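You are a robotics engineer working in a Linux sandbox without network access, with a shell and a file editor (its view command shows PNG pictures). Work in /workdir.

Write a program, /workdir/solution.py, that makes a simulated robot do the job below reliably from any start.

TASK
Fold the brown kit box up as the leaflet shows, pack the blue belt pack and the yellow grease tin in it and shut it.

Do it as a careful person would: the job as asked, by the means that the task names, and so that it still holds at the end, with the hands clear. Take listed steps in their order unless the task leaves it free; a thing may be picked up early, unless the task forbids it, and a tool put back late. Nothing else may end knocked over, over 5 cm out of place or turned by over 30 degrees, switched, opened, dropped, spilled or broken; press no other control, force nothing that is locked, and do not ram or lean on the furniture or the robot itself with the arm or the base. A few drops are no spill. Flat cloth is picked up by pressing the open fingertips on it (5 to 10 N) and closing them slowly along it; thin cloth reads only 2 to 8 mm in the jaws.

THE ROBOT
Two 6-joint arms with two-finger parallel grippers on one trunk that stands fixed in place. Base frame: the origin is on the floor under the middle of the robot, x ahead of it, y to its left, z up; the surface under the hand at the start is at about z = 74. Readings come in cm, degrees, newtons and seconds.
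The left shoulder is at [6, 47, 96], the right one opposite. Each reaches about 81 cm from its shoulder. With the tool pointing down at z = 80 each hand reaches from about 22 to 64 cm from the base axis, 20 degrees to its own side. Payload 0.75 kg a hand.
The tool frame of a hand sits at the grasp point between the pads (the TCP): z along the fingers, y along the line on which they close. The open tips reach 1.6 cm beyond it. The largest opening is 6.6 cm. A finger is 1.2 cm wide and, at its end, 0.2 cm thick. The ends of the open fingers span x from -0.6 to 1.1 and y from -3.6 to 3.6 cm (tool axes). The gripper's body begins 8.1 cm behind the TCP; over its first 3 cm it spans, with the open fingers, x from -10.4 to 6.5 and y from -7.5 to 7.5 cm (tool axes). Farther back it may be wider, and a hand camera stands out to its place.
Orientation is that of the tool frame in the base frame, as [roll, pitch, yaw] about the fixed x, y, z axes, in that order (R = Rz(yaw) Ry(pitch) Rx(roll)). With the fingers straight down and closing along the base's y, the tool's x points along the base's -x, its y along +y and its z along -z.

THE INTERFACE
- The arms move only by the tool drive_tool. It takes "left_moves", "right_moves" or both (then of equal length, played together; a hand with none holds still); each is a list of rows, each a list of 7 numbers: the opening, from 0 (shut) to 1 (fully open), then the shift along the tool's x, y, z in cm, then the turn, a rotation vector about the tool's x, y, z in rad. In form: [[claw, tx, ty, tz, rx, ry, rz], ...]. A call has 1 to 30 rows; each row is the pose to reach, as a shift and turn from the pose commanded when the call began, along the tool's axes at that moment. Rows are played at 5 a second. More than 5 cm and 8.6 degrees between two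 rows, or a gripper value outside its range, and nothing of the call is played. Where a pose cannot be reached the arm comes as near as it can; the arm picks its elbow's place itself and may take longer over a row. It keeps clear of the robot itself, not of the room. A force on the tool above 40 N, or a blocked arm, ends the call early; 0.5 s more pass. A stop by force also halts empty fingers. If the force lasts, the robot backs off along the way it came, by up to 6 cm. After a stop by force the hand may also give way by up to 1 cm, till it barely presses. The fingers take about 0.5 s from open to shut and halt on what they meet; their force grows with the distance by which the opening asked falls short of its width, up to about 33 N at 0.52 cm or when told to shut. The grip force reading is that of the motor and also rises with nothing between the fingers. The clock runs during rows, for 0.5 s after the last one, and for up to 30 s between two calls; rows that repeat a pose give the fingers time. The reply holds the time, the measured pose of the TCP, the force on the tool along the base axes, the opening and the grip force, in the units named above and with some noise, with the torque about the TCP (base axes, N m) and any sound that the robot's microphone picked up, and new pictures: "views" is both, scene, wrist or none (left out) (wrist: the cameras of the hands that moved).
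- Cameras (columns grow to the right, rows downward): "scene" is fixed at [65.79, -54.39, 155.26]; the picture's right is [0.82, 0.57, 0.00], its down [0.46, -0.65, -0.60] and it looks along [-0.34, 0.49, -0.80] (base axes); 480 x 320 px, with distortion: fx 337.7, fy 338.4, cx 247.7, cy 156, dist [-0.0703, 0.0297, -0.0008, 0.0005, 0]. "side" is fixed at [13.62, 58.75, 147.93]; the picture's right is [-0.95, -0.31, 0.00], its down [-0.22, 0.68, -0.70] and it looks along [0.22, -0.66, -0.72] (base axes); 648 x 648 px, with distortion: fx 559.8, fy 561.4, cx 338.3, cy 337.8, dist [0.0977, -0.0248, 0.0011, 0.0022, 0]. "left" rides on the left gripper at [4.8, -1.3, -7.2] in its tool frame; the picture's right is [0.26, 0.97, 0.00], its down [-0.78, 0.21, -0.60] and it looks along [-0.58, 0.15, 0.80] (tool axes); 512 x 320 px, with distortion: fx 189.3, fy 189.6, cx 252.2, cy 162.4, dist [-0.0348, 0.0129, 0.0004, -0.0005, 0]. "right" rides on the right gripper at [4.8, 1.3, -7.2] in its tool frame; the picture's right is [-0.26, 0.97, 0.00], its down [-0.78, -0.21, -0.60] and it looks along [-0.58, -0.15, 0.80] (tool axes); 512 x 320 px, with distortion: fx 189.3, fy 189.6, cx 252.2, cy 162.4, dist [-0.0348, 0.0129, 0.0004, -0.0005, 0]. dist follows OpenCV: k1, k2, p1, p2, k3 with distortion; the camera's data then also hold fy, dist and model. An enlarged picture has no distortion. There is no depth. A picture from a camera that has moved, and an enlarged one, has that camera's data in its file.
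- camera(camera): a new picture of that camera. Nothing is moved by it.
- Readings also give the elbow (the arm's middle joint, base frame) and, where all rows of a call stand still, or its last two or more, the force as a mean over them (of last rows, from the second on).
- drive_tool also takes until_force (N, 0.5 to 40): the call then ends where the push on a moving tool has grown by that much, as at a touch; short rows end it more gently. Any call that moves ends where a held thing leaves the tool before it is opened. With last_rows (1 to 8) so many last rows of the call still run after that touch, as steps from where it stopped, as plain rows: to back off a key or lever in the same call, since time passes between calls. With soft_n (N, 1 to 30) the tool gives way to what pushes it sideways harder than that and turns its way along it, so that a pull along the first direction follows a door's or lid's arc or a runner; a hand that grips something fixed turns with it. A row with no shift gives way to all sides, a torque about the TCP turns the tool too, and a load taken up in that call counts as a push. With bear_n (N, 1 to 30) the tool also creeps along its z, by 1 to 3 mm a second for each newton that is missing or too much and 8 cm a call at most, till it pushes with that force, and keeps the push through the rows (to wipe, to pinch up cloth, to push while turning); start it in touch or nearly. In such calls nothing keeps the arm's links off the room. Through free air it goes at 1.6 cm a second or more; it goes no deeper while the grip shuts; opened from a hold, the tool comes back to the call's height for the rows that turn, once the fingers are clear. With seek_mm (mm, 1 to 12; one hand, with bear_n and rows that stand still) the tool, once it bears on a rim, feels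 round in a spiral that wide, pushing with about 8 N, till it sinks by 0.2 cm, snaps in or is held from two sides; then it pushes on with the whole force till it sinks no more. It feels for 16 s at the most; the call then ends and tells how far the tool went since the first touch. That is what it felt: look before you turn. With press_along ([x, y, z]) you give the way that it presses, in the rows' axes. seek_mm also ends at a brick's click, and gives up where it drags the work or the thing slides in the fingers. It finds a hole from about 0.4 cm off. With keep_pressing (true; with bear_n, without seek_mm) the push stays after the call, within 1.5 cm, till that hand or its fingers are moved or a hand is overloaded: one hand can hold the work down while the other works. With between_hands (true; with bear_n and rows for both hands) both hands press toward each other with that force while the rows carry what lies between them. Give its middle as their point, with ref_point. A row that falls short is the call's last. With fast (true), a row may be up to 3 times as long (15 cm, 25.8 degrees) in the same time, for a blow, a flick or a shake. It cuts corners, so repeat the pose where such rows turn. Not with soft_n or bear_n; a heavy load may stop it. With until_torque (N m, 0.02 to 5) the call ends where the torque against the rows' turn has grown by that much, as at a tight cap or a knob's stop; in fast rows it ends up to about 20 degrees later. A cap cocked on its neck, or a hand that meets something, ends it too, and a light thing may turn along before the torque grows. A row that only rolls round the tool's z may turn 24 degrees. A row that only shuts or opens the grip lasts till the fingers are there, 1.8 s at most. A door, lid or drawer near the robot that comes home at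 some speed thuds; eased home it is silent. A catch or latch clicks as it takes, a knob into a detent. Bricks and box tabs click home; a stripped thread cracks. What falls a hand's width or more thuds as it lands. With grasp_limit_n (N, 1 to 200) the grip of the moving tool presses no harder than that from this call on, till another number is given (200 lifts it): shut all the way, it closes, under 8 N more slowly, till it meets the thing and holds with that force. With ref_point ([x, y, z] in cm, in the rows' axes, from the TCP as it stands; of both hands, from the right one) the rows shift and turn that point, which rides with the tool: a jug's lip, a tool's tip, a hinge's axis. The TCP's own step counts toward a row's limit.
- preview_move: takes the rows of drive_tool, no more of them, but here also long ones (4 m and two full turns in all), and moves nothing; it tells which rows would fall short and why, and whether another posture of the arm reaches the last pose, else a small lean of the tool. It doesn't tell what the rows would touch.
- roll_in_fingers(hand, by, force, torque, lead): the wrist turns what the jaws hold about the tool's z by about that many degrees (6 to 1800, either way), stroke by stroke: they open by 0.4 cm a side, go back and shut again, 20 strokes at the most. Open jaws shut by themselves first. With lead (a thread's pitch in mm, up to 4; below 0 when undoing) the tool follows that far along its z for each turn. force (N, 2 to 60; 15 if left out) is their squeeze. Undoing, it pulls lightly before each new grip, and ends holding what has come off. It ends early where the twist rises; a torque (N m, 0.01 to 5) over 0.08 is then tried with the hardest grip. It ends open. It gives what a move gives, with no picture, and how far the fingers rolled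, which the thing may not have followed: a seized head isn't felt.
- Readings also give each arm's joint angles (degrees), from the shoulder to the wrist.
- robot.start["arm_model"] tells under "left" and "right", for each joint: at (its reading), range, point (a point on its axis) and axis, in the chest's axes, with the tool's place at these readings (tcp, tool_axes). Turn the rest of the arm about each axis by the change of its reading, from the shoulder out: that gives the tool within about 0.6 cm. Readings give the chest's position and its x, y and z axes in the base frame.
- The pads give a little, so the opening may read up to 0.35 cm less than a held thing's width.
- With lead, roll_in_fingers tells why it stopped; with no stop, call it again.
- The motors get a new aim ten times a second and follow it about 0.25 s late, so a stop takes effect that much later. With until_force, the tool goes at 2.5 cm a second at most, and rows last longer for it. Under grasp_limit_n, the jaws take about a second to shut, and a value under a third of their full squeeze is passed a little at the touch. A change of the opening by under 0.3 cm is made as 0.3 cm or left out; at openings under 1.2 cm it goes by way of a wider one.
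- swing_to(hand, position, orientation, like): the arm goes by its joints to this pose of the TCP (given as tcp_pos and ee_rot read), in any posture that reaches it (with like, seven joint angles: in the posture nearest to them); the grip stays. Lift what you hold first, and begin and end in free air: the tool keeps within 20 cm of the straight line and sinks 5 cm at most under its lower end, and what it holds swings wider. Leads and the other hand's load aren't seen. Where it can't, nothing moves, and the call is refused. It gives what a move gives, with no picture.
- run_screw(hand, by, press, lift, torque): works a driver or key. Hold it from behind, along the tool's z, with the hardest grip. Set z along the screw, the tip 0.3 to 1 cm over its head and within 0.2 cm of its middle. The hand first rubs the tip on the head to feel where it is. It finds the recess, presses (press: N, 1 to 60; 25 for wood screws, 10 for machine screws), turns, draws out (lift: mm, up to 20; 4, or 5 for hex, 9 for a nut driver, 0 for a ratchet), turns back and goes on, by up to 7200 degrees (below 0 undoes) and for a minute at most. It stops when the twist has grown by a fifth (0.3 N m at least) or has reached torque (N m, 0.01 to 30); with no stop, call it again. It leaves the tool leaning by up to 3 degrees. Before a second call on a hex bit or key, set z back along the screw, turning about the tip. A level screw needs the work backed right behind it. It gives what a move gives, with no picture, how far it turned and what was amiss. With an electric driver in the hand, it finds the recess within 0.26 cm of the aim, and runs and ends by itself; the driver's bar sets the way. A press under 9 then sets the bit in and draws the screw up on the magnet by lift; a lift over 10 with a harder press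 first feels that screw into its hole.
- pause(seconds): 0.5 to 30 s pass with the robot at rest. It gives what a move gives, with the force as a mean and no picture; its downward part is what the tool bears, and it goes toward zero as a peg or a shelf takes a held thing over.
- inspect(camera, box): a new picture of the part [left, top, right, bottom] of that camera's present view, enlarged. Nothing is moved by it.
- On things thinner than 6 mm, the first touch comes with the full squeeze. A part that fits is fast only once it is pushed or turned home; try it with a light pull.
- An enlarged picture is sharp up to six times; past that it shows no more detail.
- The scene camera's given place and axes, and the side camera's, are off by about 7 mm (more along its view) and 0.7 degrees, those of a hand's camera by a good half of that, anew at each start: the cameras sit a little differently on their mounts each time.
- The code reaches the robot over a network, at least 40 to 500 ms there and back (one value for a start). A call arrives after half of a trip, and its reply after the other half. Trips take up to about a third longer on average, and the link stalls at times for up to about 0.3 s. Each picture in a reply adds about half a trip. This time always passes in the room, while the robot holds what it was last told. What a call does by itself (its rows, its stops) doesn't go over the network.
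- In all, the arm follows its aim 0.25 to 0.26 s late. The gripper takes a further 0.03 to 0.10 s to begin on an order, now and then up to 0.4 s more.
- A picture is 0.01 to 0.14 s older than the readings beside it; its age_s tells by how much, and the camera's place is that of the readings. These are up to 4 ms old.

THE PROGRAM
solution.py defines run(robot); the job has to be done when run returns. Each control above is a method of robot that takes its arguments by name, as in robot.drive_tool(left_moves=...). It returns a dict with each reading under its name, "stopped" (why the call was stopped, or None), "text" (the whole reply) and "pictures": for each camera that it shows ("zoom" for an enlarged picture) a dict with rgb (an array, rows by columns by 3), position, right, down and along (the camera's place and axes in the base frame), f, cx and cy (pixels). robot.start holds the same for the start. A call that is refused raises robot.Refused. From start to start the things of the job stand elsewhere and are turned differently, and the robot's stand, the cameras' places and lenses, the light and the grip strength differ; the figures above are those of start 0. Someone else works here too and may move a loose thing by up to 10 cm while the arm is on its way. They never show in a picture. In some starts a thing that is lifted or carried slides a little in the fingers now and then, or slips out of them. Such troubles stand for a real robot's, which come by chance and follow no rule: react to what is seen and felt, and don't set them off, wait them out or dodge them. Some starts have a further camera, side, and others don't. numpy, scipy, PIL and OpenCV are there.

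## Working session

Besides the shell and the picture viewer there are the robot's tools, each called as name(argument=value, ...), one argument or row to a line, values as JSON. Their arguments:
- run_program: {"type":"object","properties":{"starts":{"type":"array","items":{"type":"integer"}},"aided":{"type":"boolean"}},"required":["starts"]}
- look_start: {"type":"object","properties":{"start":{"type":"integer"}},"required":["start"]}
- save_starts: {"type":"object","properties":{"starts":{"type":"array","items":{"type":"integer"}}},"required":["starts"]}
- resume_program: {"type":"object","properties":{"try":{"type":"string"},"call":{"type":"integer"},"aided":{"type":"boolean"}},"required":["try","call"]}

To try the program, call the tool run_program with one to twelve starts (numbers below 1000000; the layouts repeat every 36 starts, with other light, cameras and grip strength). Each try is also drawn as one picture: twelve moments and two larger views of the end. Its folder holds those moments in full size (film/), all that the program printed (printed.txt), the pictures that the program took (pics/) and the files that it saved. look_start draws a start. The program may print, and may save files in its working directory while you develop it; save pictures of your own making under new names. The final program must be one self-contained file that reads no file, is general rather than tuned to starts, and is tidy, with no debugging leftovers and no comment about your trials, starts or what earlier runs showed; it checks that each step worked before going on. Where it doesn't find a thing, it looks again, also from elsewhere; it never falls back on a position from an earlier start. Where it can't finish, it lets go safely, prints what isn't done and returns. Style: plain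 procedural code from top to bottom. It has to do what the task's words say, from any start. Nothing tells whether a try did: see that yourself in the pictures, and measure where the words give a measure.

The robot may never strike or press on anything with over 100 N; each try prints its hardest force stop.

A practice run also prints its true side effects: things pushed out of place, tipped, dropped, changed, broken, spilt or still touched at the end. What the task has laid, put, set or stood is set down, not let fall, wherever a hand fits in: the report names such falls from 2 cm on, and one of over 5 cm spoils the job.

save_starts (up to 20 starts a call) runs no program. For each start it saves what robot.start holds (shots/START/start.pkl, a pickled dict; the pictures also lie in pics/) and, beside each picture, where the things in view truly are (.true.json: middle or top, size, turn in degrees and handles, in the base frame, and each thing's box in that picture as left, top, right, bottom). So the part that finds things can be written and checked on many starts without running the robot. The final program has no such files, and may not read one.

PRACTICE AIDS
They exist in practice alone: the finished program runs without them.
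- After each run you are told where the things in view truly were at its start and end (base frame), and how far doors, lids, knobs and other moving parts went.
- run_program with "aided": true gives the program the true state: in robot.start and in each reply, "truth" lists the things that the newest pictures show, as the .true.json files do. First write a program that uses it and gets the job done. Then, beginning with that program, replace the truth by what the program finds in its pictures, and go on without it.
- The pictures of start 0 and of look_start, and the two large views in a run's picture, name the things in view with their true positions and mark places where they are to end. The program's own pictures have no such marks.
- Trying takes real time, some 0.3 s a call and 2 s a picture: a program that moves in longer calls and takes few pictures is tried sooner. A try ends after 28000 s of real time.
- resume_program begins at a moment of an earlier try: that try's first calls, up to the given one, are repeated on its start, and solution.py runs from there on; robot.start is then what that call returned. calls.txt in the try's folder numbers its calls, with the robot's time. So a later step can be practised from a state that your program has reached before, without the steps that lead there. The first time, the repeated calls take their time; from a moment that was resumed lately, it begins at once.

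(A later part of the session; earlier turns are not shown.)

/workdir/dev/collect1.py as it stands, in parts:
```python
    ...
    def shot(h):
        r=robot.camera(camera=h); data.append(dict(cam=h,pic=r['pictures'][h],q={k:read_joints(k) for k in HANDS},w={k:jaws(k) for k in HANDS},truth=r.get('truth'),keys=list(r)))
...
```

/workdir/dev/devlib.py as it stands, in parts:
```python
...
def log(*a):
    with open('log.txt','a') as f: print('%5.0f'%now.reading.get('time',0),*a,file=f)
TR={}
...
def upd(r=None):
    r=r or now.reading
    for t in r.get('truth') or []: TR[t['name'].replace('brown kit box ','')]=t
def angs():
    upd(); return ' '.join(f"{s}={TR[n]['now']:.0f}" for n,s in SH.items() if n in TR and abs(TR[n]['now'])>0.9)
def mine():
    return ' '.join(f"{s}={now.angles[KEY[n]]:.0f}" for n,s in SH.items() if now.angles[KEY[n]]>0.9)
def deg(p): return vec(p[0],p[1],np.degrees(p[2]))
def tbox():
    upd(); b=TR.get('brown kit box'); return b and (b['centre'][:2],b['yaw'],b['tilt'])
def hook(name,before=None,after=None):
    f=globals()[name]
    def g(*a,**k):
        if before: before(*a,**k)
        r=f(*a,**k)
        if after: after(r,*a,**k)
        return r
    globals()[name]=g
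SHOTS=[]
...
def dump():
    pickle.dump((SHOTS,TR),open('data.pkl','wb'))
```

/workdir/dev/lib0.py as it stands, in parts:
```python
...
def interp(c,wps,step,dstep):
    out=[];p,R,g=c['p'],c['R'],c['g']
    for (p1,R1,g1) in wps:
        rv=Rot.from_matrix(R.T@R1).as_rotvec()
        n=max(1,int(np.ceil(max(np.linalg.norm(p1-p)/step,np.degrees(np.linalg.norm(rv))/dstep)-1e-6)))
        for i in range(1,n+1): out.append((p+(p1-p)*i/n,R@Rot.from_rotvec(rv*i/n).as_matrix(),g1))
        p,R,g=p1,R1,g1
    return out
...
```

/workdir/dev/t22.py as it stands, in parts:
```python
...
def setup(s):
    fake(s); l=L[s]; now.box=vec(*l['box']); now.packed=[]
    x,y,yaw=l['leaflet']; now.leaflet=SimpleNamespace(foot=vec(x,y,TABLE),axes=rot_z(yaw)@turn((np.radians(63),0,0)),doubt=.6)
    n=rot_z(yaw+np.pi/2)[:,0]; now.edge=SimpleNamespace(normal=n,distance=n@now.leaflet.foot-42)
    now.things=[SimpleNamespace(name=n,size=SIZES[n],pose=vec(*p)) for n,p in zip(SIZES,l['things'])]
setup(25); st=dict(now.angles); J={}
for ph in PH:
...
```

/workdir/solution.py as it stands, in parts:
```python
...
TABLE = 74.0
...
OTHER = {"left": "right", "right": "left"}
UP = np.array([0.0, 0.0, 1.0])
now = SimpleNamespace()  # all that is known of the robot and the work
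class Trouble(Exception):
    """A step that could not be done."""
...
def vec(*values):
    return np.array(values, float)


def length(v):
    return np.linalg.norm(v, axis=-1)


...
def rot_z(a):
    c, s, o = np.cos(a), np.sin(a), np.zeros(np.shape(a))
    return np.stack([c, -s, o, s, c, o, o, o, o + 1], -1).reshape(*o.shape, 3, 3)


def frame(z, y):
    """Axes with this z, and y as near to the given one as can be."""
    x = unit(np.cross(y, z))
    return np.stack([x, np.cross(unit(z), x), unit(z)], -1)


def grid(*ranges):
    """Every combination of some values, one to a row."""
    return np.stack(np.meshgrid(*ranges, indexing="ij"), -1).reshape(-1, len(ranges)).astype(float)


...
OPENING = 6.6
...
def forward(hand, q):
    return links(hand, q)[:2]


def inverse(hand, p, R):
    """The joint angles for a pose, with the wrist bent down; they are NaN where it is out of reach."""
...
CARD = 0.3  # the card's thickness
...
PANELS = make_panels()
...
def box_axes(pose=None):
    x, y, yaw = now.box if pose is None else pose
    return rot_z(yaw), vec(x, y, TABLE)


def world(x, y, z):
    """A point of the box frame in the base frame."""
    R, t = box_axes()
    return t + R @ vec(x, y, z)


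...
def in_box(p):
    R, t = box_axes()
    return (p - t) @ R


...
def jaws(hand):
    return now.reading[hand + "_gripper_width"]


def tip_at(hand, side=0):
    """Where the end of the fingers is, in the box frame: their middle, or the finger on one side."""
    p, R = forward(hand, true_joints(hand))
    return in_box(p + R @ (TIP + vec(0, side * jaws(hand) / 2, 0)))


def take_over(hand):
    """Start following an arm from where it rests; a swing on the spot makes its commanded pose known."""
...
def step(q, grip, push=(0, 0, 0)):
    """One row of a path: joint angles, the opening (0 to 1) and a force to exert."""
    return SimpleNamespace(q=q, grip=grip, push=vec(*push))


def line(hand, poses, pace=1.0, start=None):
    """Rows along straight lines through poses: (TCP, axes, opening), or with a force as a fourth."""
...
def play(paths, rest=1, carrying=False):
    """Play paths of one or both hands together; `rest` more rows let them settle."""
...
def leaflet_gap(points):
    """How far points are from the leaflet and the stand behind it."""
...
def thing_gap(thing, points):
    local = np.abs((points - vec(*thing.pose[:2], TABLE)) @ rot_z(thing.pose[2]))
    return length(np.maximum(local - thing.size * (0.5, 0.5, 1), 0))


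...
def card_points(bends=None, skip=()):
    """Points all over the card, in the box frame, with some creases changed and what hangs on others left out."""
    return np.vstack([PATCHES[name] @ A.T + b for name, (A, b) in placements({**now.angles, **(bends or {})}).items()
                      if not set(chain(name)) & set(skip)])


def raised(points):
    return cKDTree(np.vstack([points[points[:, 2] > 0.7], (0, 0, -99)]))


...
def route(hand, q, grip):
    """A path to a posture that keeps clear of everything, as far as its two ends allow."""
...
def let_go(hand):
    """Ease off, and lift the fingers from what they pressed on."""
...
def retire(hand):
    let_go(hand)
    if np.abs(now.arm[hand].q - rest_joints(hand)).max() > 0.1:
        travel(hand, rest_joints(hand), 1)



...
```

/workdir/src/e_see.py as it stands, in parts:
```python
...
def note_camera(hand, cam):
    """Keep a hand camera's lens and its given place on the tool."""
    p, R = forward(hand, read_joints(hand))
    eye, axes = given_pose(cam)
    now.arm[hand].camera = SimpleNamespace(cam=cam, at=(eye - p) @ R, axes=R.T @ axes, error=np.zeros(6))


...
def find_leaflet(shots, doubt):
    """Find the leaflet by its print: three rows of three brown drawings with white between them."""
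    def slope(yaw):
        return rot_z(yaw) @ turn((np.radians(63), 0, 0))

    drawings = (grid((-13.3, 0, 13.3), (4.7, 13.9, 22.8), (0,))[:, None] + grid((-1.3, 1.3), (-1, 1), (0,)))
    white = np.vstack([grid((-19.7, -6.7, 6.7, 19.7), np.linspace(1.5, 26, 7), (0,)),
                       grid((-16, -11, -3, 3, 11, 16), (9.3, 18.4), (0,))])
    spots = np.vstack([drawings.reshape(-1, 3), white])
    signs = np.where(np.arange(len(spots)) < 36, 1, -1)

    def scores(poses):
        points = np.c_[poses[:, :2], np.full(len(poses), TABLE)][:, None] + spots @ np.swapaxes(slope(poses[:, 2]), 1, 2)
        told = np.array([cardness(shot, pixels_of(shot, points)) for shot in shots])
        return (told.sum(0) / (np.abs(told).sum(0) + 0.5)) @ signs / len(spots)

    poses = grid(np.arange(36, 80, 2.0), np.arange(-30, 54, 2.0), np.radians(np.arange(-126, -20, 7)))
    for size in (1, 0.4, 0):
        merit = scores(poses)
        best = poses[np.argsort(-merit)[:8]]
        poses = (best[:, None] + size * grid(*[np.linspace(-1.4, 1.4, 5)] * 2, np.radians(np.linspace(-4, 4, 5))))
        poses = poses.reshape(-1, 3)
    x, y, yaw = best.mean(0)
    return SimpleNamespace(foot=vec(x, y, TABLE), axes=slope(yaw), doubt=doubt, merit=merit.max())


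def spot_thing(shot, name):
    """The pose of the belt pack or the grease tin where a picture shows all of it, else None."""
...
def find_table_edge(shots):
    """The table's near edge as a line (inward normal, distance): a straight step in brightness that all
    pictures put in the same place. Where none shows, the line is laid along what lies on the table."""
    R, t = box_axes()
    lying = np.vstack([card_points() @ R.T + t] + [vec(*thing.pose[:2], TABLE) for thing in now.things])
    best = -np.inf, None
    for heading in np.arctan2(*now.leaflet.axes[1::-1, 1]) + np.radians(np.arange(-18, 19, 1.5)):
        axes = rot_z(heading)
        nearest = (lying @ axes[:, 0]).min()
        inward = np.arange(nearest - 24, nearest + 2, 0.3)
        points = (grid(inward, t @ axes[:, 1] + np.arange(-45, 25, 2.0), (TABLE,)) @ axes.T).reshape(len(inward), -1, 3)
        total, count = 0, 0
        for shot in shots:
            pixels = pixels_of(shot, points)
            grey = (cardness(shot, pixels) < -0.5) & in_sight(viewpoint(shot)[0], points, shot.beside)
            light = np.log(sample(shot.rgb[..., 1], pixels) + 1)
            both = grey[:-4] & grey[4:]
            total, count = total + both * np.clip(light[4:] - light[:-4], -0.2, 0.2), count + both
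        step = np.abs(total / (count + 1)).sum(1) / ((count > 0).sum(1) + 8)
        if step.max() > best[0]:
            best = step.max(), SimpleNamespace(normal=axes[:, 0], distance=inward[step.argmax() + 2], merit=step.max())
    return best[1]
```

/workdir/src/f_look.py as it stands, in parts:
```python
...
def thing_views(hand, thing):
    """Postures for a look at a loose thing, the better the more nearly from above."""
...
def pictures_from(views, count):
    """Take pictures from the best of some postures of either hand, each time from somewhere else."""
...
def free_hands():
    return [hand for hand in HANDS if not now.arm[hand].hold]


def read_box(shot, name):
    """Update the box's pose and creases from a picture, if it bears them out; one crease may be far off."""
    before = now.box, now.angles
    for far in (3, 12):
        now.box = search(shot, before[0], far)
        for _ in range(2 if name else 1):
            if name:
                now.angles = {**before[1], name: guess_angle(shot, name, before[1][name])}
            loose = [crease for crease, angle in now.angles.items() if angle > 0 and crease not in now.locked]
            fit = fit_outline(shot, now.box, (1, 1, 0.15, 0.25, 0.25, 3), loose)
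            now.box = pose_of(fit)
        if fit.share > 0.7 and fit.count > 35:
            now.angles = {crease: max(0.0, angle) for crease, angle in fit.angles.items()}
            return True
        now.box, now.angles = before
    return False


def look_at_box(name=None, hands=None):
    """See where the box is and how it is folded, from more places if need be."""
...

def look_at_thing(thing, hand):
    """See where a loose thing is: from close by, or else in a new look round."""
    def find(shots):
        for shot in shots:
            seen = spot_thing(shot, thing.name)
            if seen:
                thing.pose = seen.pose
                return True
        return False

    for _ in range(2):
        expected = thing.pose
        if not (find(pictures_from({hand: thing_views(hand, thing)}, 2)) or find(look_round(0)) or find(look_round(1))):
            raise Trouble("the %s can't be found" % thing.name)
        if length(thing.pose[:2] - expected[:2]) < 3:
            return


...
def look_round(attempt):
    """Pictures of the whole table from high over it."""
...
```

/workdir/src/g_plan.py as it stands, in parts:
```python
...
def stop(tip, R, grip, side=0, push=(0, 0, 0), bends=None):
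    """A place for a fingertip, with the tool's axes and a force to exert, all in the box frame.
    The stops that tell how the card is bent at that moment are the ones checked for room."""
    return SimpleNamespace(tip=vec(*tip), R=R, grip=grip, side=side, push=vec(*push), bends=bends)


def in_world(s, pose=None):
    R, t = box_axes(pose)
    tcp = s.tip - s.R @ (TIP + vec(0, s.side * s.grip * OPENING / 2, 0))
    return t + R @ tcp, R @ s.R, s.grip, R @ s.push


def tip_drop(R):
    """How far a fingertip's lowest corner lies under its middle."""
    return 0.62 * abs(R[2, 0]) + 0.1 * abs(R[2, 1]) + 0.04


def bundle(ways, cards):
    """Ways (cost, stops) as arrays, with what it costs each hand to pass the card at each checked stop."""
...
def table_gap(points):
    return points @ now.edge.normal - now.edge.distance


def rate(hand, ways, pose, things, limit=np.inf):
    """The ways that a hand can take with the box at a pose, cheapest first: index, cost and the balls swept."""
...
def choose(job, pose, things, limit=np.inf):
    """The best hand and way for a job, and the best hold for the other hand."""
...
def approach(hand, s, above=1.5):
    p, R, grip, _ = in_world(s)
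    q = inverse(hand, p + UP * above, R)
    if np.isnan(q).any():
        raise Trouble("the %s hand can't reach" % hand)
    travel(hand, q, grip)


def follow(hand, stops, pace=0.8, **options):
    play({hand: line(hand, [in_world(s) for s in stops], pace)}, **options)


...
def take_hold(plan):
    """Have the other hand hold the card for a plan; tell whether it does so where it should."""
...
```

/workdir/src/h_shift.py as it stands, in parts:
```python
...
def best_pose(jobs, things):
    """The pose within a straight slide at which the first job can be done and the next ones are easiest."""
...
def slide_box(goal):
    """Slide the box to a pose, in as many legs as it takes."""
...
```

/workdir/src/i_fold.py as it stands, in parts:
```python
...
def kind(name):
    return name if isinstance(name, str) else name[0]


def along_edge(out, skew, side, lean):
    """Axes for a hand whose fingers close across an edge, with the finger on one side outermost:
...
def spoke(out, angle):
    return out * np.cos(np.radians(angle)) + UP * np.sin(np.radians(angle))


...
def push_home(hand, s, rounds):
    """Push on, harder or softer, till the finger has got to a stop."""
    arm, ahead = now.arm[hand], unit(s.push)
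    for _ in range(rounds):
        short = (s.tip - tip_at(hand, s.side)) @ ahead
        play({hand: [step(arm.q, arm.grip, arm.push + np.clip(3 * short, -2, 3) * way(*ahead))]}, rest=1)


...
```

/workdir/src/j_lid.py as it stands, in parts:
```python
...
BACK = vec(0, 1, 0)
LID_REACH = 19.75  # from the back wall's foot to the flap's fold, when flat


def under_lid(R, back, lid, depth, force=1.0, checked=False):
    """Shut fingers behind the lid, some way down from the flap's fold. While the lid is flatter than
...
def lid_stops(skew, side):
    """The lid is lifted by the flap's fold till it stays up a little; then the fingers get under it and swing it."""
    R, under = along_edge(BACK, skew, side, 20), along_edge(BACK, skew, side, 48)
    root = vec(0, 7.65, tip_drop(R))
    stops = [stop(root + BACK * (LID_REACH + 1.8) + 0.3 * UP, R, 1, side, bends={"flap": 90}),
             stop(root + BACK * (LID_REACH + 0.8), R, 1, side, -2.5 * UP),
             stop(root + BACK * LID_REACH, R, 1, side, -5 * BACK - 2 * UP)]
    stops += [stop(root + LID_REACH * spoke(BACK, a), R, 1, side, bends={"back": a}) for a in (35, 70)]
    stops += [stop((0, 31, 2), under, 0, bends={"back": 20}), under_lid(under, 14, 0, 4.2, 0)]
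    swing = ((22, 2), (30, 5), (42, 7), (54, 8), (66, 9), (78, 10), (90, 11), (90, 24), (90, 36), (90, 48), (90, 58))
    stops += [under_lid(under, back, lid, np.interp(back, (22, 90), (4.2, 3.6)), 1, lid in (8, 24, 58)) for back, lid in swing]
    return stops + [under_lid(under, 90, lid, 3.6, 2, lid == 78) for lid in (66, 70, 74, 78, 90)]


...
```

View /workdir/v/a.png

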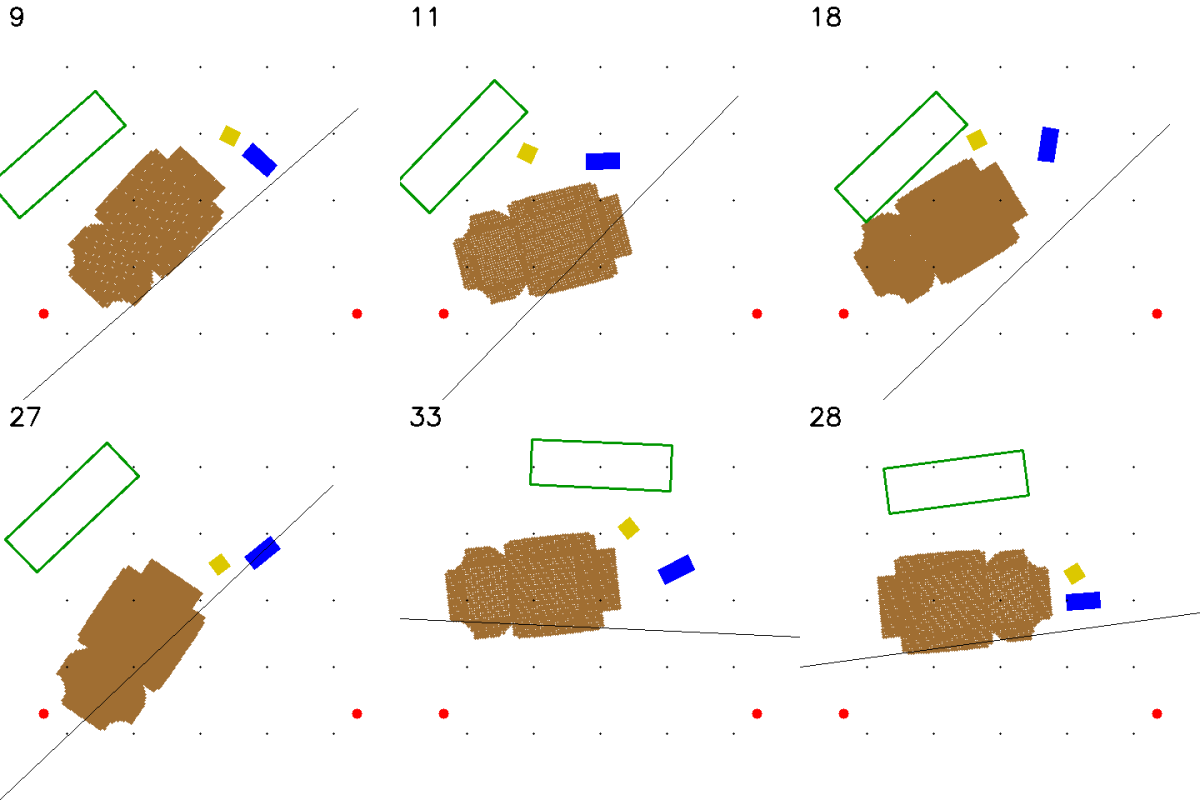

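```bash
cd /workdir && cat > src/j_pack.py <<'EOF'

# ---------------------------------------------------------------- carrying the loose things

GRIP_SKEWS = (0, 14, -14, 28, -28, 42, -42)
RELEASE = 5.9  # how far the jaws open to let a thing go


def pose_in_box(pose):
    return vec(*in_box(vec(*pose[:2], TABLE))[:2], pose[2] - now.box[2])


def grasps(thing, poses, floor, width):
    """For each hand and skew, the cheapest way down to a thing that lies in one of some poses of the box frame."""
    def stops(x, y, heading, skew):
        R = along_edge(rot_z(heading)[:, 1], skew, 1, 0)
        tip = vec(x, y, floor + tip_drop(R)) + 0.9 * R[:, 2] * (1, 1, 0)
        return [stop(tip + UP * height, R, width / OPENING, bends={}) for height in (8.5 - floor, 0.3)]

    headings = np.radians(np.arange(0, 360, 180 if thing.size[0] > OPENING else 20))
    options = list(product(poses, headings, GRIP_SKEWS))
    ways = bundle([(abs(skew) / 80, stops(x, y, yaw + heading, skew)) for (x, y, yaw), heading, skew in options],
                  [(raised(card_points()),)] * 2)
    others = [other for other in now.things if other is not thing]
    return {(hand, options[i][2]): SimpleNamespace(cost=cost, stops=ways.stops[i], pose=options[i][0])
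            for hand in HANDS for i, cost in list(zip(*rate(hand, ways, now.box, others)[:2]))[::-1]}


def plan_carry(thing, targets, floor):
    """The hand, the way to take a thing and the way to set it down level in one of some poses; or None."""
    picks, puts = grasps(thing, [pose_in_box(thing.pose)], 0, OPENING), grasps(thing, targets, floor, RELEASE)
    best = min(picks.keys() & puts.keys(), key=lambda key: (picks[key].cost + puts[key].cost, key), default=None)
    return best and (best[0], picks[best], puts[best])


def carry(thing, targets, floor):
    """Take a thing and set it down in one of some poses; tell whether it stayed in the fingers till then."""
    def holding():
        return abs(jaws(hand) - (thing.size[1] - 0.2)) < 0.6

    def gripping(s, push=0):
        return stop(s.tip, s.R, 0, 0, -push * UP)

    hand, pick, put = plan_carry(thing, targets, floor)
    retire(OTHER[hand])
    approach(hand, pick.stops[0], 0)
    follow(hand, pick.stops, rest=2)
    if tip_at(hand)[2] - pick.stops[1].tip[2] < 0.9:
        follow(hand, [gripping(pick.stops[1])], rest=4)
    held = holding()
    if held:
        others, now.things = now.things, [other for other in now.things if other is not thing]
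        try:
            follow(hand, [gripping(pick.stops[0])], 1.2, carrying=True)
            play({hand: route(hand, inverse(hand, *in_world(gripping(put.stops[0]))[:2]), 0)}, carrying=True)
            follow(hand, [gripping(put.stops[1], 2)], rest=2, carrying=True)
            held = holding()
        except Trouble:
            held = False
        now.things = others
    p, R = forward(hand, now.arm[hand].q)
    height = put.stops[0].tip[2] - tip_at(hand)[2]
    play({hand: line(hand, [(p, R, RELEASE / OPENING)])}, rest=3)
    play({hand: line(hand, [(p + UP * max(height, 0), R, RELEASE / OPENING)])}, rest=0)
    if held:
        thing.pose = vec(*world(*put.pose[:2], 0)[:2], put.pose[2] + now.box[2])
    return held


def free_places(thing, keep_clear):
    """Poses in the box frame, nearest to the robot's middle, where a thing can lie away from some points."""
    spots = grid(range(24, 60, 3), range(-42, 43, 3), (TABLE,))
    R, t = box_axes()
    taken = np.vstack([keep_clear, card_points() @ R.T + t])
    free = cKDTree(taken[:, :2]).query(spots[:, :2])[0] > thing.size[0] / 2 + 4
    free &= (table_gap(spots) > 6) & (leaflet_gap(spots) > 9)
    free &= ((spots @ now.edge.axes >= now.edge.low) & (spots @ now.edge.axes <= now.edge.high))[:, :2].all(1)
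    for other in now.things:
        free &= thing_gap(other, spots) > (8 if other is not thing else 1)
    spots = sorted(spots[free], key=lambda spot: length(spot - (38, 0, TABLE)) + 0.5 * length(spot[:2] - thing.pose[:2]))
    return [pose_in_box(vec(x, y, yaw)) for x, y, _ in spots[:10] for yaw in np.radians((0, 45, 90, 135))]


def set_aside(thing, keep_clear):
    """Put a thing on a free place of the table; tell whether that worked."""
    for _ in range(3):
        look_at_thing(thing)
        places = free_places(thing, keep_clear)
        if not (places and plan_carry(thing, places, 0)):
            return False
        if carry(thing, places, 0):
            return True
    return False


def lies_inside(thing):
    x, y, yaw = pose_in_box(thing.pose)
    half = np.abs(rot_z(yaw)) @ thing.size / 2 if thing.size[0] > OPENING else thing.size / 2
    return abs(x) + half[0] < 10 and abs(y) + half[1] < 8.4


def pack(thing):
    """Put a thing on the box's floor, in the half that is free, and see that it lies there."""
    for _ in range(7):
        look_at_thing(thing)
        if lies_inside(thing):
            now.packed.append(thing.name)
            return
        taken = [np.sign(pose_in_box(other.pose)[0]) for other in now.things if other.name in now.packed]
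        targets = [vec(3.6 * s, 0.4, np.pi / 2) for s in (1, -1) if s not in taken]
        if plan_carry(thing, targets, CARD):
            carry(thing, targets, CARD)
        elif not set_aside(thing, np.zeros((0, 3))):
            break
    raise Trouble("the %s can't be put in the box" % thing.name)
EOF
git mv 2>/dev/null; mv src/j_lid.py src/k_lid.py
python3 - <<'EOF'
p='/workdir/src/k_lid.py'; s=open(p).read()
s=s.replace('''LID_REACH = 19.75  # from the back wall's foot to the flap's fold, when flat
''','''LID_REACH = 19.75  # from the back wall's foot to the flap's fold, when flat
SWING = ((14, 0), (22, 2), (30, 5), (42, 7), (54, 8), (66, 9), (78, 10), (90, 11),
         (90, 24), (90, 36), (90, 48), (90, 58))  # the back wall's and the lid's creases on the way
''')
s=s.replace('''    stops += [stop((0, 31, 2), under, 0, bends={"back": 20}), under_lid(under, 14, 0, 4.2, 0)]
    swing = ((22, 2), (30, 5), (42, 7), (54, 8), (66, 9), (78, 10), (90, 11), (90, 24), (90, 36), (90, 48), (90, 58))
    stops += [under_lid(under, back, lid, np.interp(back, (22, 90), (4.2, 3.6)), 1, lid in (8, 24, 58)) for back, lid in swing]
''','''    stops += [stop((0, 31, 2), under, 0, bends={"back": 20})]
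    stops += [under_lid(under, back, lid, np.interp(back, (22, 90), (4.2, 3.6)), min(lid, 1), lid in (8, 24, 58))
              for back, lid in SWING]
''')
s+='''

def lift_lid(hand, stops):
    """Lift the flat lid by friction on the flap's fold till the back wall's crease gives, and let it down again."""
    def at(angle, press, lift=0):
        return stop(root + LID_REACH * spoke(BACK, angle), R, 1, side,
                    lift * spoke(BACK, angle + 90) - press * spoke(BACK, angle))

    R, side = stops[0].R, stops[0].side
    approach(hand, stops[0], 1.2)
    follow(hand, stops[:3], 0.5)
    root = tip_at(hand, side) - LID_REACH * BACK
    for angles in ((0,), (1, 2, 3, 5), (8, 12, 16), (20, 25, 30), (36, 42, 48), (54, 60, 66, 70)):
        follow(hand, [at(a, np.interp(a, (8, 30, 60), (8, 4, 1.5)), min(a / 2, 1.3) - (a == 0)) for a in angles], rest=0)
    clear = root + (LID_REACH + 1) * spoke(BACK, 17)
    follow(hand, [at(a, 2) for a in np.linspace(66, 20, 9)] + [stop(clear + d, R, 1, side) for d in (0, vec(0, 1, 7))])
    now.angles["back"] = 20
    look_at_box("back")


def shut_lid(plan):
    """Swing the lid over, steer its flap in and press it down; tell whether it stays shut."""
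    hand, guide = plan.hand, OTHER[plan.hand]
    if now.angles["back"] < 13:
        lift_lid(hand, plan.stops)
    if now.angles["back"] < 13 or not now.arm[guide].hold:
        return False
    passed = sum(back + lid < now.angles["back"] + now.angles["lid"] - 22 for back, lid in SWING[:-3])
    swing, closing = plan.stops[6 + passed:18], plan.stops[18:]
    entry = stop(swing[0].tip + 7 * BACK, swing[0].R, 0)
    approach(hand, entry, 0.5)
    follow(hand, [entry] + swing, 1.0)
    now.arm[guide].hold = None
    follow(guide, plan.holds[1:5], 0.5)
    for lowering, steering in zip(closing, plan.holds[5:9]):
        play({hand: line(hand, [in_world(lowering)], 0.5), guide: line(guide, [in_world(steering)], 0.5)})
    follow(guide, plan.holds[9:])
    follow(hand, closing[-1:], 0.5)
    push_home(hand, closing[-1], 2)
    down = tip_at(hand)[2] - closing[-1].tip[2] < 0.7
    follow(hand, [stop(closing[-1].tip + 3 * UP, closing[-1].R, 0)], 0.3)
    now.angles.update(back=90, lid=90, flap=90)
    retire(guide)
    look_at_box("lid")
    return down and now.angles["lid"] > 84 and now.angles["back"] > 82
'''
open(p,'w').write(s)

p='/workdir/src/f_look.py'; s=open(p).read()
s=s.replace('''def look_at_thing(thing, hand):''','''def look_at_thing(thing):''')
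s=s.replace('''        if not (find(pictures_from({hand: thing_views(hand, thing)}, 2)) or find(look_round(0)) or find(look_round(1))):
''','''        views = {hand: thing_views(hand, thing) for hand in free_hands()}
        if not (find(pictures_from(views, 3)) or find(look_round(0)) or find(look_round(1))):
''')
s=s.replace('''            now.angles = {crease: max(0.0, angle) for crease, angle in fit.angles.items()}
''','''            now.angles = {crease: max(0.0, angle) for crease, angle in fit.angles.items()}
            for thing in now.things:
                seen = spot_thing(shot, thing.name)
                if seen and length(seen.pose[:2] - thing.pose[:2]) > 2:
                    thing.pose = seen.pose
''')
open(p,'w').write(s)

p='/workdir/src/e_see.py'; s=open(p).read()
s=s.replace('''            best = step.max(), SimpleNamespace(normal=axes[:, 0], distance=inward[step.argmax() + 2], merit=step.max())
    return best[1]''','''            best = step.max(), axes, inward[step.argmax() + 2]
    _, axes, distance = best
    return SimpleNamespace(axes=axes, distance=distance, low=(lying @ axes).min(0), high=(lying @ axes).max(0))
''')
s=s.replace('''    """The table's near edge as a line (inward normal, distance): a straight step in brightness that all
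    pictures put in the same place. Where none shows, the line is laid along what lies on the table."""''','''    """The table's near edge, as a straight step in brightness that all pictures put in the same place,
    and along its axes the part of the table that is known from what lies on it."""''')
s=s.replace(", doubt=doubt, merit=merit.max())",", doubt=doubt)")
open(p,'w').write(s)
p='/workdir/src/g_plan.py'; s=open(p).read()
s=s.replace("points @ now.edge.normal - now.edge.distance","points @ now.edge.axes[:, 0] - now.edge.distance")
if not s.endswith('\n'): s+='\n'
open(p,'w').write(s)
p='/workdir/dev/t22.py'; s=open(p).read()
s=s.replace("n=rot_z(yaw+np.pi/2)[:,0]; now.edge=SimpleNamespace(normal=n,distance=n@now.leaflet.foot-42)\n","")
s=s.replace("        now.things=[Simple","    now.things=[Simple")
s=s.replace("setup(25); st=","""    A=rot_z(yaw+np.pi/2); R,t=box_axes(); ly=np.vstack([card_points()@R.T+t]+[vec(*q.pose[:2],TABLE) for q in now.things])@A
    now.edge=SimpleNamespace(axes=A,distance=min(A[:,0]@now.leaflet.foot-42,ly[:,0].min()-3),low=ly.min(0),high=ly.max(0))
setup(25); st=""")
open(p,'w').write(s)
EOF
cat > src/l_run.py <<'EOF'

# ---------------------------------------------------------------- the whole job

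# For each kind of crease: how the work is planned, how it is done, and the angle that it leaves.
WORK = {"side": (panel_job, raise_panel, 86), "ear": (ear_job, turn_ear, 83), "top": (panel_job, raise_panel, 51),
        "front": (front_job, lock_front, 90), "wing": (panel_job, raise_panel, 90),
        "flap": (panel_job, raise_panel, 75), "lid": (lid_job, shut_lid, 90)}
SIDES, WINGS = ([(name, s) for s in (1, -1)] for name in ("side", "wing"))
EARS = [("ear", s, end) for s, end in product((1, -1), repeat=2)]


def jobs_for(names, later=()):
    """Jobs for some creases as the card is now, and for later ones as it will be by then."""
    jobs = [WORK[kind(name)][0](name, now.angles) for name in names]
    state = {**now.angles, **{name: WORK[kind(name)][2] for name in names}}
    for name in later:
        jobs.append(WORK[kind(name)][0](name, state))
        state[name] = WORK[kind(name)][2]
    return jobs


def make_room(jobs):
    """Slide the box to where the next jobs are easier; loose things that bar every such place are set aside."""
    loose = [thing.name for thing in now.things if thing.name not in now.packed]
    for aside in [[]] + [[name] for name in loose] + [loose]:
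        best = best_pose(jobs, [thing for thing in now.things if thing.name in loose and thing.name not in aside])
        if best.pose is not None:
            break
    else:
        return
    swept = best.plan.swept.reshape(-1, 3)
    needed = [card_points() @ R.T + t for R, t in map(box_axes, np.linspace(now.box, best.pose, 4))]
    needed = np.vstack(needed + [swept[swept[:, 2] < TABLE + 5]])
    if all(set_aside(thing, needed) for thing in now.things if thing.name in aside):
        slide_box(best.pose)


def next_plan(names, later=()):
    """A plan for the easiest of some creases; the box is moved first if none of them is easy where it is."""
    for limit in (EASY, 1.5 * EASY, 3 * EASY, np.inf):
        jobs = jobs_for(names)
        plan = min((choose(job, now.box, now.things, limit) for job in jobs), key=lambda plan: plan.cost)
        if plan.hand:
            return plan
        if np.isfinite(limit):
            make_room(jobs_for(names, later))
    raise Trouble("there is no room to work on the %s" % kind(names[0]))


def fold(names, later=()):
    """Fold some creases, the easiest first, each till it is seen or felt to be done."""
    names, failures = list(names), 0
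    while names:
        plan = next_plan(names, later)
        try:
            done = take_hold(plan) and WORK[kind(plan.job.name)][1](plan)
        except Trouble as trouble:
            print("Trying again, since", trouble)
            done = False
            look_at_box(plan.job.name, HANDS)
        if done:
            names.remove(plan.job.name)
        failures += not done
        if failures > 6:
            raise Trouble("the %s won't fold" % kind(plan.job.name))


def pack_things():
    next_plan(["lid"])
    for hand in HANDS:
        let_go(hand)
    for thing in now.things:
        pack(thing)


def run(robot):
    now.robot, now.reading = robot, robot.start
    now.arm = {hand: SimpleNamespace(offset=np.zeros(6), hold=None) for hand in HANDS}
    now.angles = dict.fromkeys(PANELS, 0.0)
    now.box, now.leaflet, now.things, now.packed, now.locked, now.clicks = np.zeros(3), None, [], [], [], 0
    for hand in HANDS:
        note_camera(hand, robot.start["pictures"][hand])
        take_over(hand)
    steps = [("finding the blank and the things", survey),
             ("raising the sides", fold, SIDES, EARS + ["top", "front"]),
             ("turning the ears in", fold, EARS, ["top", "front"]),
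             ("creasing the inner wall", fold, ["top"], ["front"]),
             ("locking the front wall", fold, ["front"]),
             ("raising the lid's wings and flap", fold, WINGS + ["flap"], ["lid"]),
             ("packing", pack_things),
             ("shutting the lid", fold, ["lid"])]
    try:
        while steps:
            steps[0][1](*steps[0][2:])
            steps.pop(0)
        print("The box is folded, packed and shut.")
    except (Trouble, robot.Refused) as trouble:
        print("Stopped, since %s. Not done: %s." % (trouble, ", ".join(step[0] for step in steps)))
    for hand in HANDS:
        try:
            retire(hand)
        except (Trouble, robot.Refused) as trouble:
            print("The %s hand stays where it is, since %s." % (hand, trouble))
EOF
cat > dev/x2.py <<'EOF'

import traceback
sh=lambda n:n if isinstance(n,str) or n is None else n[0][0]+''.join('+-'[k<0] for k in n[1:])
def things_true(): upd(); return [(TR[n]['centre'],TR[n]['yaw'],TR[n].get('tilt')) for n in ('blue belt pack','yellow grease tin') if n in TR]
def _act(r,plan): log('DONE' if r else 'FAILED',sh(plan.job.name),'| true',angs(),'| mine',mine(),'|',deg(now.box),tbox())
for _n in ('raise_panel','turn_ear','lock_front','shut_lid'): hook(_n,after=_act)
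WORK={k:(a,globals()[b.__name__],c) for k,(a,b,c) in WORK.items()}
def _hold(plan):
    s=plan.stops[0]; log('PLAN',sh(plan.job.name),plan.hand,'%.1f'%plan.cost,s.tip,s.R[:,2],s.side,'hold',plan.holds[0].tip,plan.holds[0].R[:,2],'cpu %.0f'%time.process_time())
hook('take_hold',before=_hold,after=lambda r,p: r or log('HOLD FAILED'))
def _rb(r,shot,name):
    if not r: log('read_box failed',shot.n,shot.hand,sh(name),'true',angs(),tbox(),'mine',mine(),deg(now.box))
hook('read_box',after=_rb)
hook('slide_box',before=lambda g: log('SLIDE',deg(now.box),'->',deg(g)))
hook('drag',after=lambda r,h,g: log('drag',deg(g),'got',deg(now.box),tbox(),[s.tip[:2] for s in h.values()]))
hook('prise_once',after=lambda r,*a: log('  prise %.0f'%r))
hook('lift_lid',after=lambda r,*a: log('  lift',angs(),'|',mine()))
hook('carry',after=lambda r,t,*a: log('CARRY',t.name,r,deg(t.pose),things_true()))
hook('look_at_thing',after=lambda r,t: log('  seen',t.name,deg(t.pose),deg(pose_in_box(t.pose))))
hook('survey',after=lambda r: log('leaflet',now.leaflet.foot,'edge',now.edge.axes[:,0],'%.1f'%now.edge.distance,[deg(t.pose) for t in now.things]))
_print=print
def print(*a,**k):
    if 'file' in k: return _print(*a,**k)
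    _print(*a); log('PRINT',*a)
_run=run
def run(robot):
    try: _run(robot)
    except Exception: log(traceback.format_exc()); raise
    finally: log('END',angs(),things_true()); dump()
EOF
sed -i 's/^def _cal(r,fits): log.*/def _cal(r,fits): pass/' dev/devlib.py
python3 - <<'EOF'
p='/workdir/dev/devlib.py'; s=open(p).read()
s=s.replace("    globals()[name]=g","    g.__name__=name; globals()[name]=g")
open(p,'w').write(s)
EOF
./mk.sh dev/x2.py; python3 -m pyflakes solution.py 2>/dev/null | head; sed -n 1,16p dev/t22.py
```

```text
exec(open('dev/vis.py').read())
L=pickle.load(open('v/layouts.pkl','rb'))
MK={'side':panel_job,'ear':ear_job,'top':panel_job,'front':front_job,'wing':panel_job,'flap':panel_job,'lid':lid_job}
REST={'side':86,'ear':83,'top':51,'front':90,'wing':90,'flap':75,'lid':90}
PH=[[[('side',-1),('side',1)],[('ear',s,e) for e in(-1,1) for s in(-1,1)],['top'],['front']],[[('wing',-1),('wing',1),'flap']],[['lid']]]
def setup(s):
    fake(s); l=L[s]; now.box=vec(*l['box']); now.packed=[]
    x,y,yaw=l['leaflet']; now.leaflet=SimpleNamespace(foot=vec(x,y,TABLE),axes=rot_z(yaw)@turn((np.radians(63),0,0)),doubt=.6)
    now.things=[SimpleNamespace(name=n,size=SIZES[n],pose=vec(*p)) for n,p in zip(SIZES,l['things'])]
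    A=rot_z(yaw+np.pi/2); R,t=box_axes(); ly=np.vstack([card_points()@R.T+t]+[vec(*q.pose[:2],TABLE) for q in now.things])@A
    now.edge=SimpleNamespace(axes=A,distance=min(A[:,0]@now.leaflet.foot-42,ly[:,0].min()-3),low=ly.min(0),high=ly.max(0))
setup(25); st=dict(now.angles); J={}
for ph in PH:
    for g in ph:
        now.angles=dict(st)
        for n in g: J[n]=MK[kind(n)](n,dict(st))
```

run_program(
  starts=[25,3],
  aided=true,
)

```text
start 25: the program ran to its end; ended at 363 s after 166 calls; force stops 0; side effects: none; picture: runs/046_start25/film.png
truly, at the start (base frame, cm): brown kit box middle [39.1, 0.1, 74.1], turned 5.0 degrees; blue belt pack middle [40.2, -23.3, 75.0], turned -13.0 degrees; brown kit box inside top [39.1, 0.2, 74.3], turned 5.0 degrees; yellow grease tin middle [42.7, -32.7, 75.0], turned 32.0 degrees; brown kit box back wall middle [38.2, 10.3, 74.1], turned to -0.0 degrees (shut 90.0, open 0.0); brown kit box left side middle [27.4, -1.0, 74.1], turned to 0.0 degrees (shut 90.0, open 0.0); brown kit box left back ear middle [26.4, 9.2, 74.1], turned to 0.0 degrees (shut 90.0, open 0.0); brown kit box front wall middle [40.1, -10.2, 74.1], turned to -0.0 degrees (shut 90.0, open 0.0); brown kit box lid middle [37.3, 20.1, 74.1], turned to 0.0 degrees (shut 90.0, open 0.0); brown kit box right side middle [50.9, 1.2, 74.1], turned to 0.0 degrees (shut 90.0, open 0.0); brown kit box right back ear middle [49.9, 11.4, 74.1], turned to 0.0 degrees (shut 90.0, open 0.0); brown kit box left front ear middle [28.3, -11.2, 74.1], turned to -0.0 degrees (shut 90.0, open 0.0); brown kit box left lid wing middle [26.5, 19.4, 74.1], turned to 0.0 degrees (shut 90.0, open 0.0); brown kit box wall top middle [40.4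, -13.2, 74.1], turned to -0.0 degrees (shut 90.0, open 0.0); brown kit box inner wall middle [40.6, -16.1, 74.1], turned to -0.0 degrees (shut 90.0, open 0.0); brown kit box right lid wing middle [47.9, 21.4, 74.1], turned to 0.0 degrees (shut 90.0, open 0.0)
truly, at the end (base frame, cm): brown kit box middle [39.5, 0.5, 74.1], turned 6.0 degrees; blue belt pack middle [40.2, -23.3, 75.0], turned -13.0 degrees; brown kit box inside top [39.5, 0.6, 74.3], turned 6.0 degrees; yellow grease tin middle [42.7, -32.7, 75.0], turned 32.0 degrees; brown kit box lid flap middle [36.4, 29.8, 74.2], turned to 0.0 degrees (shut 90.0, open 0.0); brown kit box left lid wing middle [26.7, 19.7, 74.2], turned to 0.0 degrees (shut 90.0, open 0.0); brown kit box lid middle [37.4, 20.5, 74.1], turned to -0.0 degrees (shut 90.0, open 0.0); brown kit box right lid wing middle [48.0, 21.9, 74.1], turned to -0.0 degrees (shut 90.0, open 0.0); brown kit box left front ear middle [29.7, -10.4, 76.7], turned to -34.2 degrees (shut 90.0, open 0.0); brown kit box inner wall middle [41.2, -15.7, 74.2], turned to -0.0 degrees (shut 90.0, open 0.0); brown kit box left back ear middle [27.7, 9.0, 76.7], turned to -34.2 degrees (shut 90.0, open 0.0); brown kit box wall top middle [40.9, -12.8, 74.2], turned to -0.0 degrees (shut 90.0, open 0.0); brown kit box back wall middle [38.4, 10.7, 74.1], turned to 0.0 degrees (shut 90.0, open 0.0); brown kit box right back ear middle [49.0, 11.5, 76.7], turned to -24.9 degrees (shut 90.0, open 0.0); brown kit box front wall middle [40.6, -9.8, 74.2], turned to 0.0 degrees (shut 90.0, open 0.0); brown kit box right front ear middle [51.1, -8.3, 76.7], turned to -25.0 degrees (shut 90.0, open 0.0)
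truly, parts that move: brown kit box back wall turns from 90 (shut) to 0 (open) degrees: -0 at the start, -0 to 0.2 on the way, 0 at the end; brown kit box left side turns from 90 (shut) to 0 (open) degrees: 0 at the start, 0 to 158.4 on the way, 88.1 at the end; brown kit box left back ear turns from 90 (shut) to 0 (open) degrees: 0 at the start, -69.6 to 0 on the way, -34.2 at the end; brown kit box front wall turns from 90 (shut) to 0 (open) degrees: -0 at the start, -0 to 0.1 on the way, 0 at the end; brown kit box lid turns from 90 (shut) to 0 (open) degrees: 0 at the start, -0.1 to 0 on the way, -0 at the end; brown kit box right side turns from 90 (shut) to 0 (open) degrees: 0 at the start, 0 to 153.7 on the way, 84.8 at the end; brown kit box right back ear turns from 90 (shut) to 0 (open) degrees: 0 at the start, -53.3 to 0.1 on the way, -24.9 at the end; brown kit box left front ear turns from 90 (shut) to 0 (open) degrees: -0 at the start, -69.6 to -0 on the way, -34.2 at the end
Stopped, since the side won't fold. Not done: raising the sides, turning the ears in, creasing the inner wall, locking the front wall, raising the lid's wings and flap, packing, shutting the lid.

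start 3: the program ran to its end; ended at 439 s after 172 calls; force stops 0; side effects: none; picture: runs/046_start3/film.png
truly, at the start (base frame, cm): brown kit box middle [39.1, 1.7, 74.1], turned 22.0 degrees; blue belt pack middle [39.9, -28.1, 75.0], turned -62.0 degrees; brown kit box inside top [39.0, 1.9, 74.3], turned 22.0 degrees; yellow grease tin middle [59.2, -22.9, 75.0], turned 170.0 degrees; brown kit box left back ear middle [24.3, 6.8, 74.1], turned to 0.0 degrees (shut 90.0, open 0.0); brown kit box back wall middle [35.2, 11.3, 74.1], turned to -0.0 degrees (shut 90.0, open 0.0); brown kit box left side middle [28.1, -2.7, 74.1], turned to 0.0 degrees (shut 90.0, open 0.0); brown kit box inner wall middle [45.2, -13.3, 74.1], turned to -0.0 degrees (shut 90.0, open 0.0); brown kit box left front ear middle [32.0, -12.2, 74.1], turned to -0.0 degrees (shut 90.0, open 0.0); brown kit box left lid wing middle [21.4, 16.6, 74.1], turned to 0.0 degrees (shut 90.0, open 0.0); brown kit box wall top middle [44.1, -10.6, 74.1], turned to -0.0 degrees (shut 90.0, open 0.0); brown kit box lid middle [31.5, 20.4, 74.1], turned to -0.0 degrees (shut 90.0, open 0.0); brown kit box front wall middle [43.0, -7.8, 74.1], turned to -0.0 degrees (shut 90.0, open 0.0); brown kit box right back ear middle [46.1, 15.7, 74.1], turned to 0.0 degrees (shut 90.0, open 0.0); brown kit box right side middle [50.0, 6.2, 74.1], turned to -0.0 degrees (shut 90.0, open 0.0); brown kit box right lid wing middle [41.3, 24.7, 74.1], turned to 0.0 degrees (shut 90.0, open 0.0)
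truly, at the end (base frame, cm): brown kit box middle [39.2, 2.1, 74.1], turned 23.0 degrees; blue belt pack middle [39.9, -28.1, 75.0], turned -62.0 degrees; brown kit box inside top [39.2, 2.2, 74.3], turned 23.0 degrees; yellow grease tin middle [59.2, -22.9, 75.0], turned 170.0 degrees; brown kit box lid flap middle [27.5, 29.1, 74.1], turned to -0.0 degrees (shut 90.0, open 0.0); brown kit box right lid wing middle [40.9, 25.1, 74.1], turned to -0.0 degrees (shut 90.0, open 0.0); brown kit box lid middle [31.2, 20.5, 74.2], turned to -0.0 degrees (shut 90.0, open 0.0); brown kit box left lid wing middle [21.3, 16.6, 74.2], turned to 0.0 degrees (shut 90.0, open 0.0); brown kit box left front ear middle [33.0, -11.2, 76.7], turned to -35.5 degrees (shut 90.0, open 0.0); brown kit box right back ear middle [42.4, 11.8, 77.3], turned to 82.5 degrees (shut 90.0, open 0.0); brown kit box back wall middle [35.1, 11.5, 74.2], turned to 0.0 degrees (shut 90.0, open 0.0); brown kit box left back ear middle [25.3, 6.6, 76.7], turned to -36.1 degrees (shut 90.0, open 0.0); brown kit box inner wall middle [45.7, -12.9, 74.2], turned to -0.0 degrees (shut 90.0, open 0.0); brown kit box wall top middle [44.5, -10.2, 74.2], turned to -0.0 degrees (shut 90.0, open 0.0); brown kit box front wall middle [43.3, -7.4, 74.2], turned to 0.0 degrees (shut 90.0, open 0.0); brown kit box left side middle [30.7, -1.6, 76.8], turned to 87.2 degrees (shut 90.0, open 0.0)
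truly, parts that move: brown kit box left back ear turns from 90 (shut) to 0 (open) degrees: 0 at the start, -69.2 to 0.1 on the way, -36.1 at the end; brown kit box back wall turns from 90 (shut) to 0 (open) degrees: -0 at the start, -0 to 0.1 on the way, 0 at the end; brown kit box left side turns from 90 (shut) to 0 (open) degrees: 0 at the start, 0 to 158.2 on the way, 87.2 at the end; brown kit box inner wall turns from 90 (shut) to 0 (open) degrees: -0 at the start, -0 to -0 on the way, -0 at the end; brown kit box left front ear turns from 90 (shut) to 0 (open) degrees: -0 at the start, -69.2 to -0 on the way, -35.5 at the end; brown kit box left lid wing turns from 90 (shut) to 0 (open) degrees: 0 at the start, 0 to 0 on the way, 0 at the end; brown kit box wall top turns from 90 (shut) to 0 (open) degrees: -0 at the start, -0 to -0 on the way, -0 at the end; brown kit box lid turns from 90 (shut) to 0 (open) degrees: -0 at the start, -0.1 to -0 on the way, -0 at the end
Stopped, since the ear won't fold. Not done: turning the ears in, creasing the inner wall, locking the front wall, raising the lid's wings and flap, packing, shutting the lid.
```

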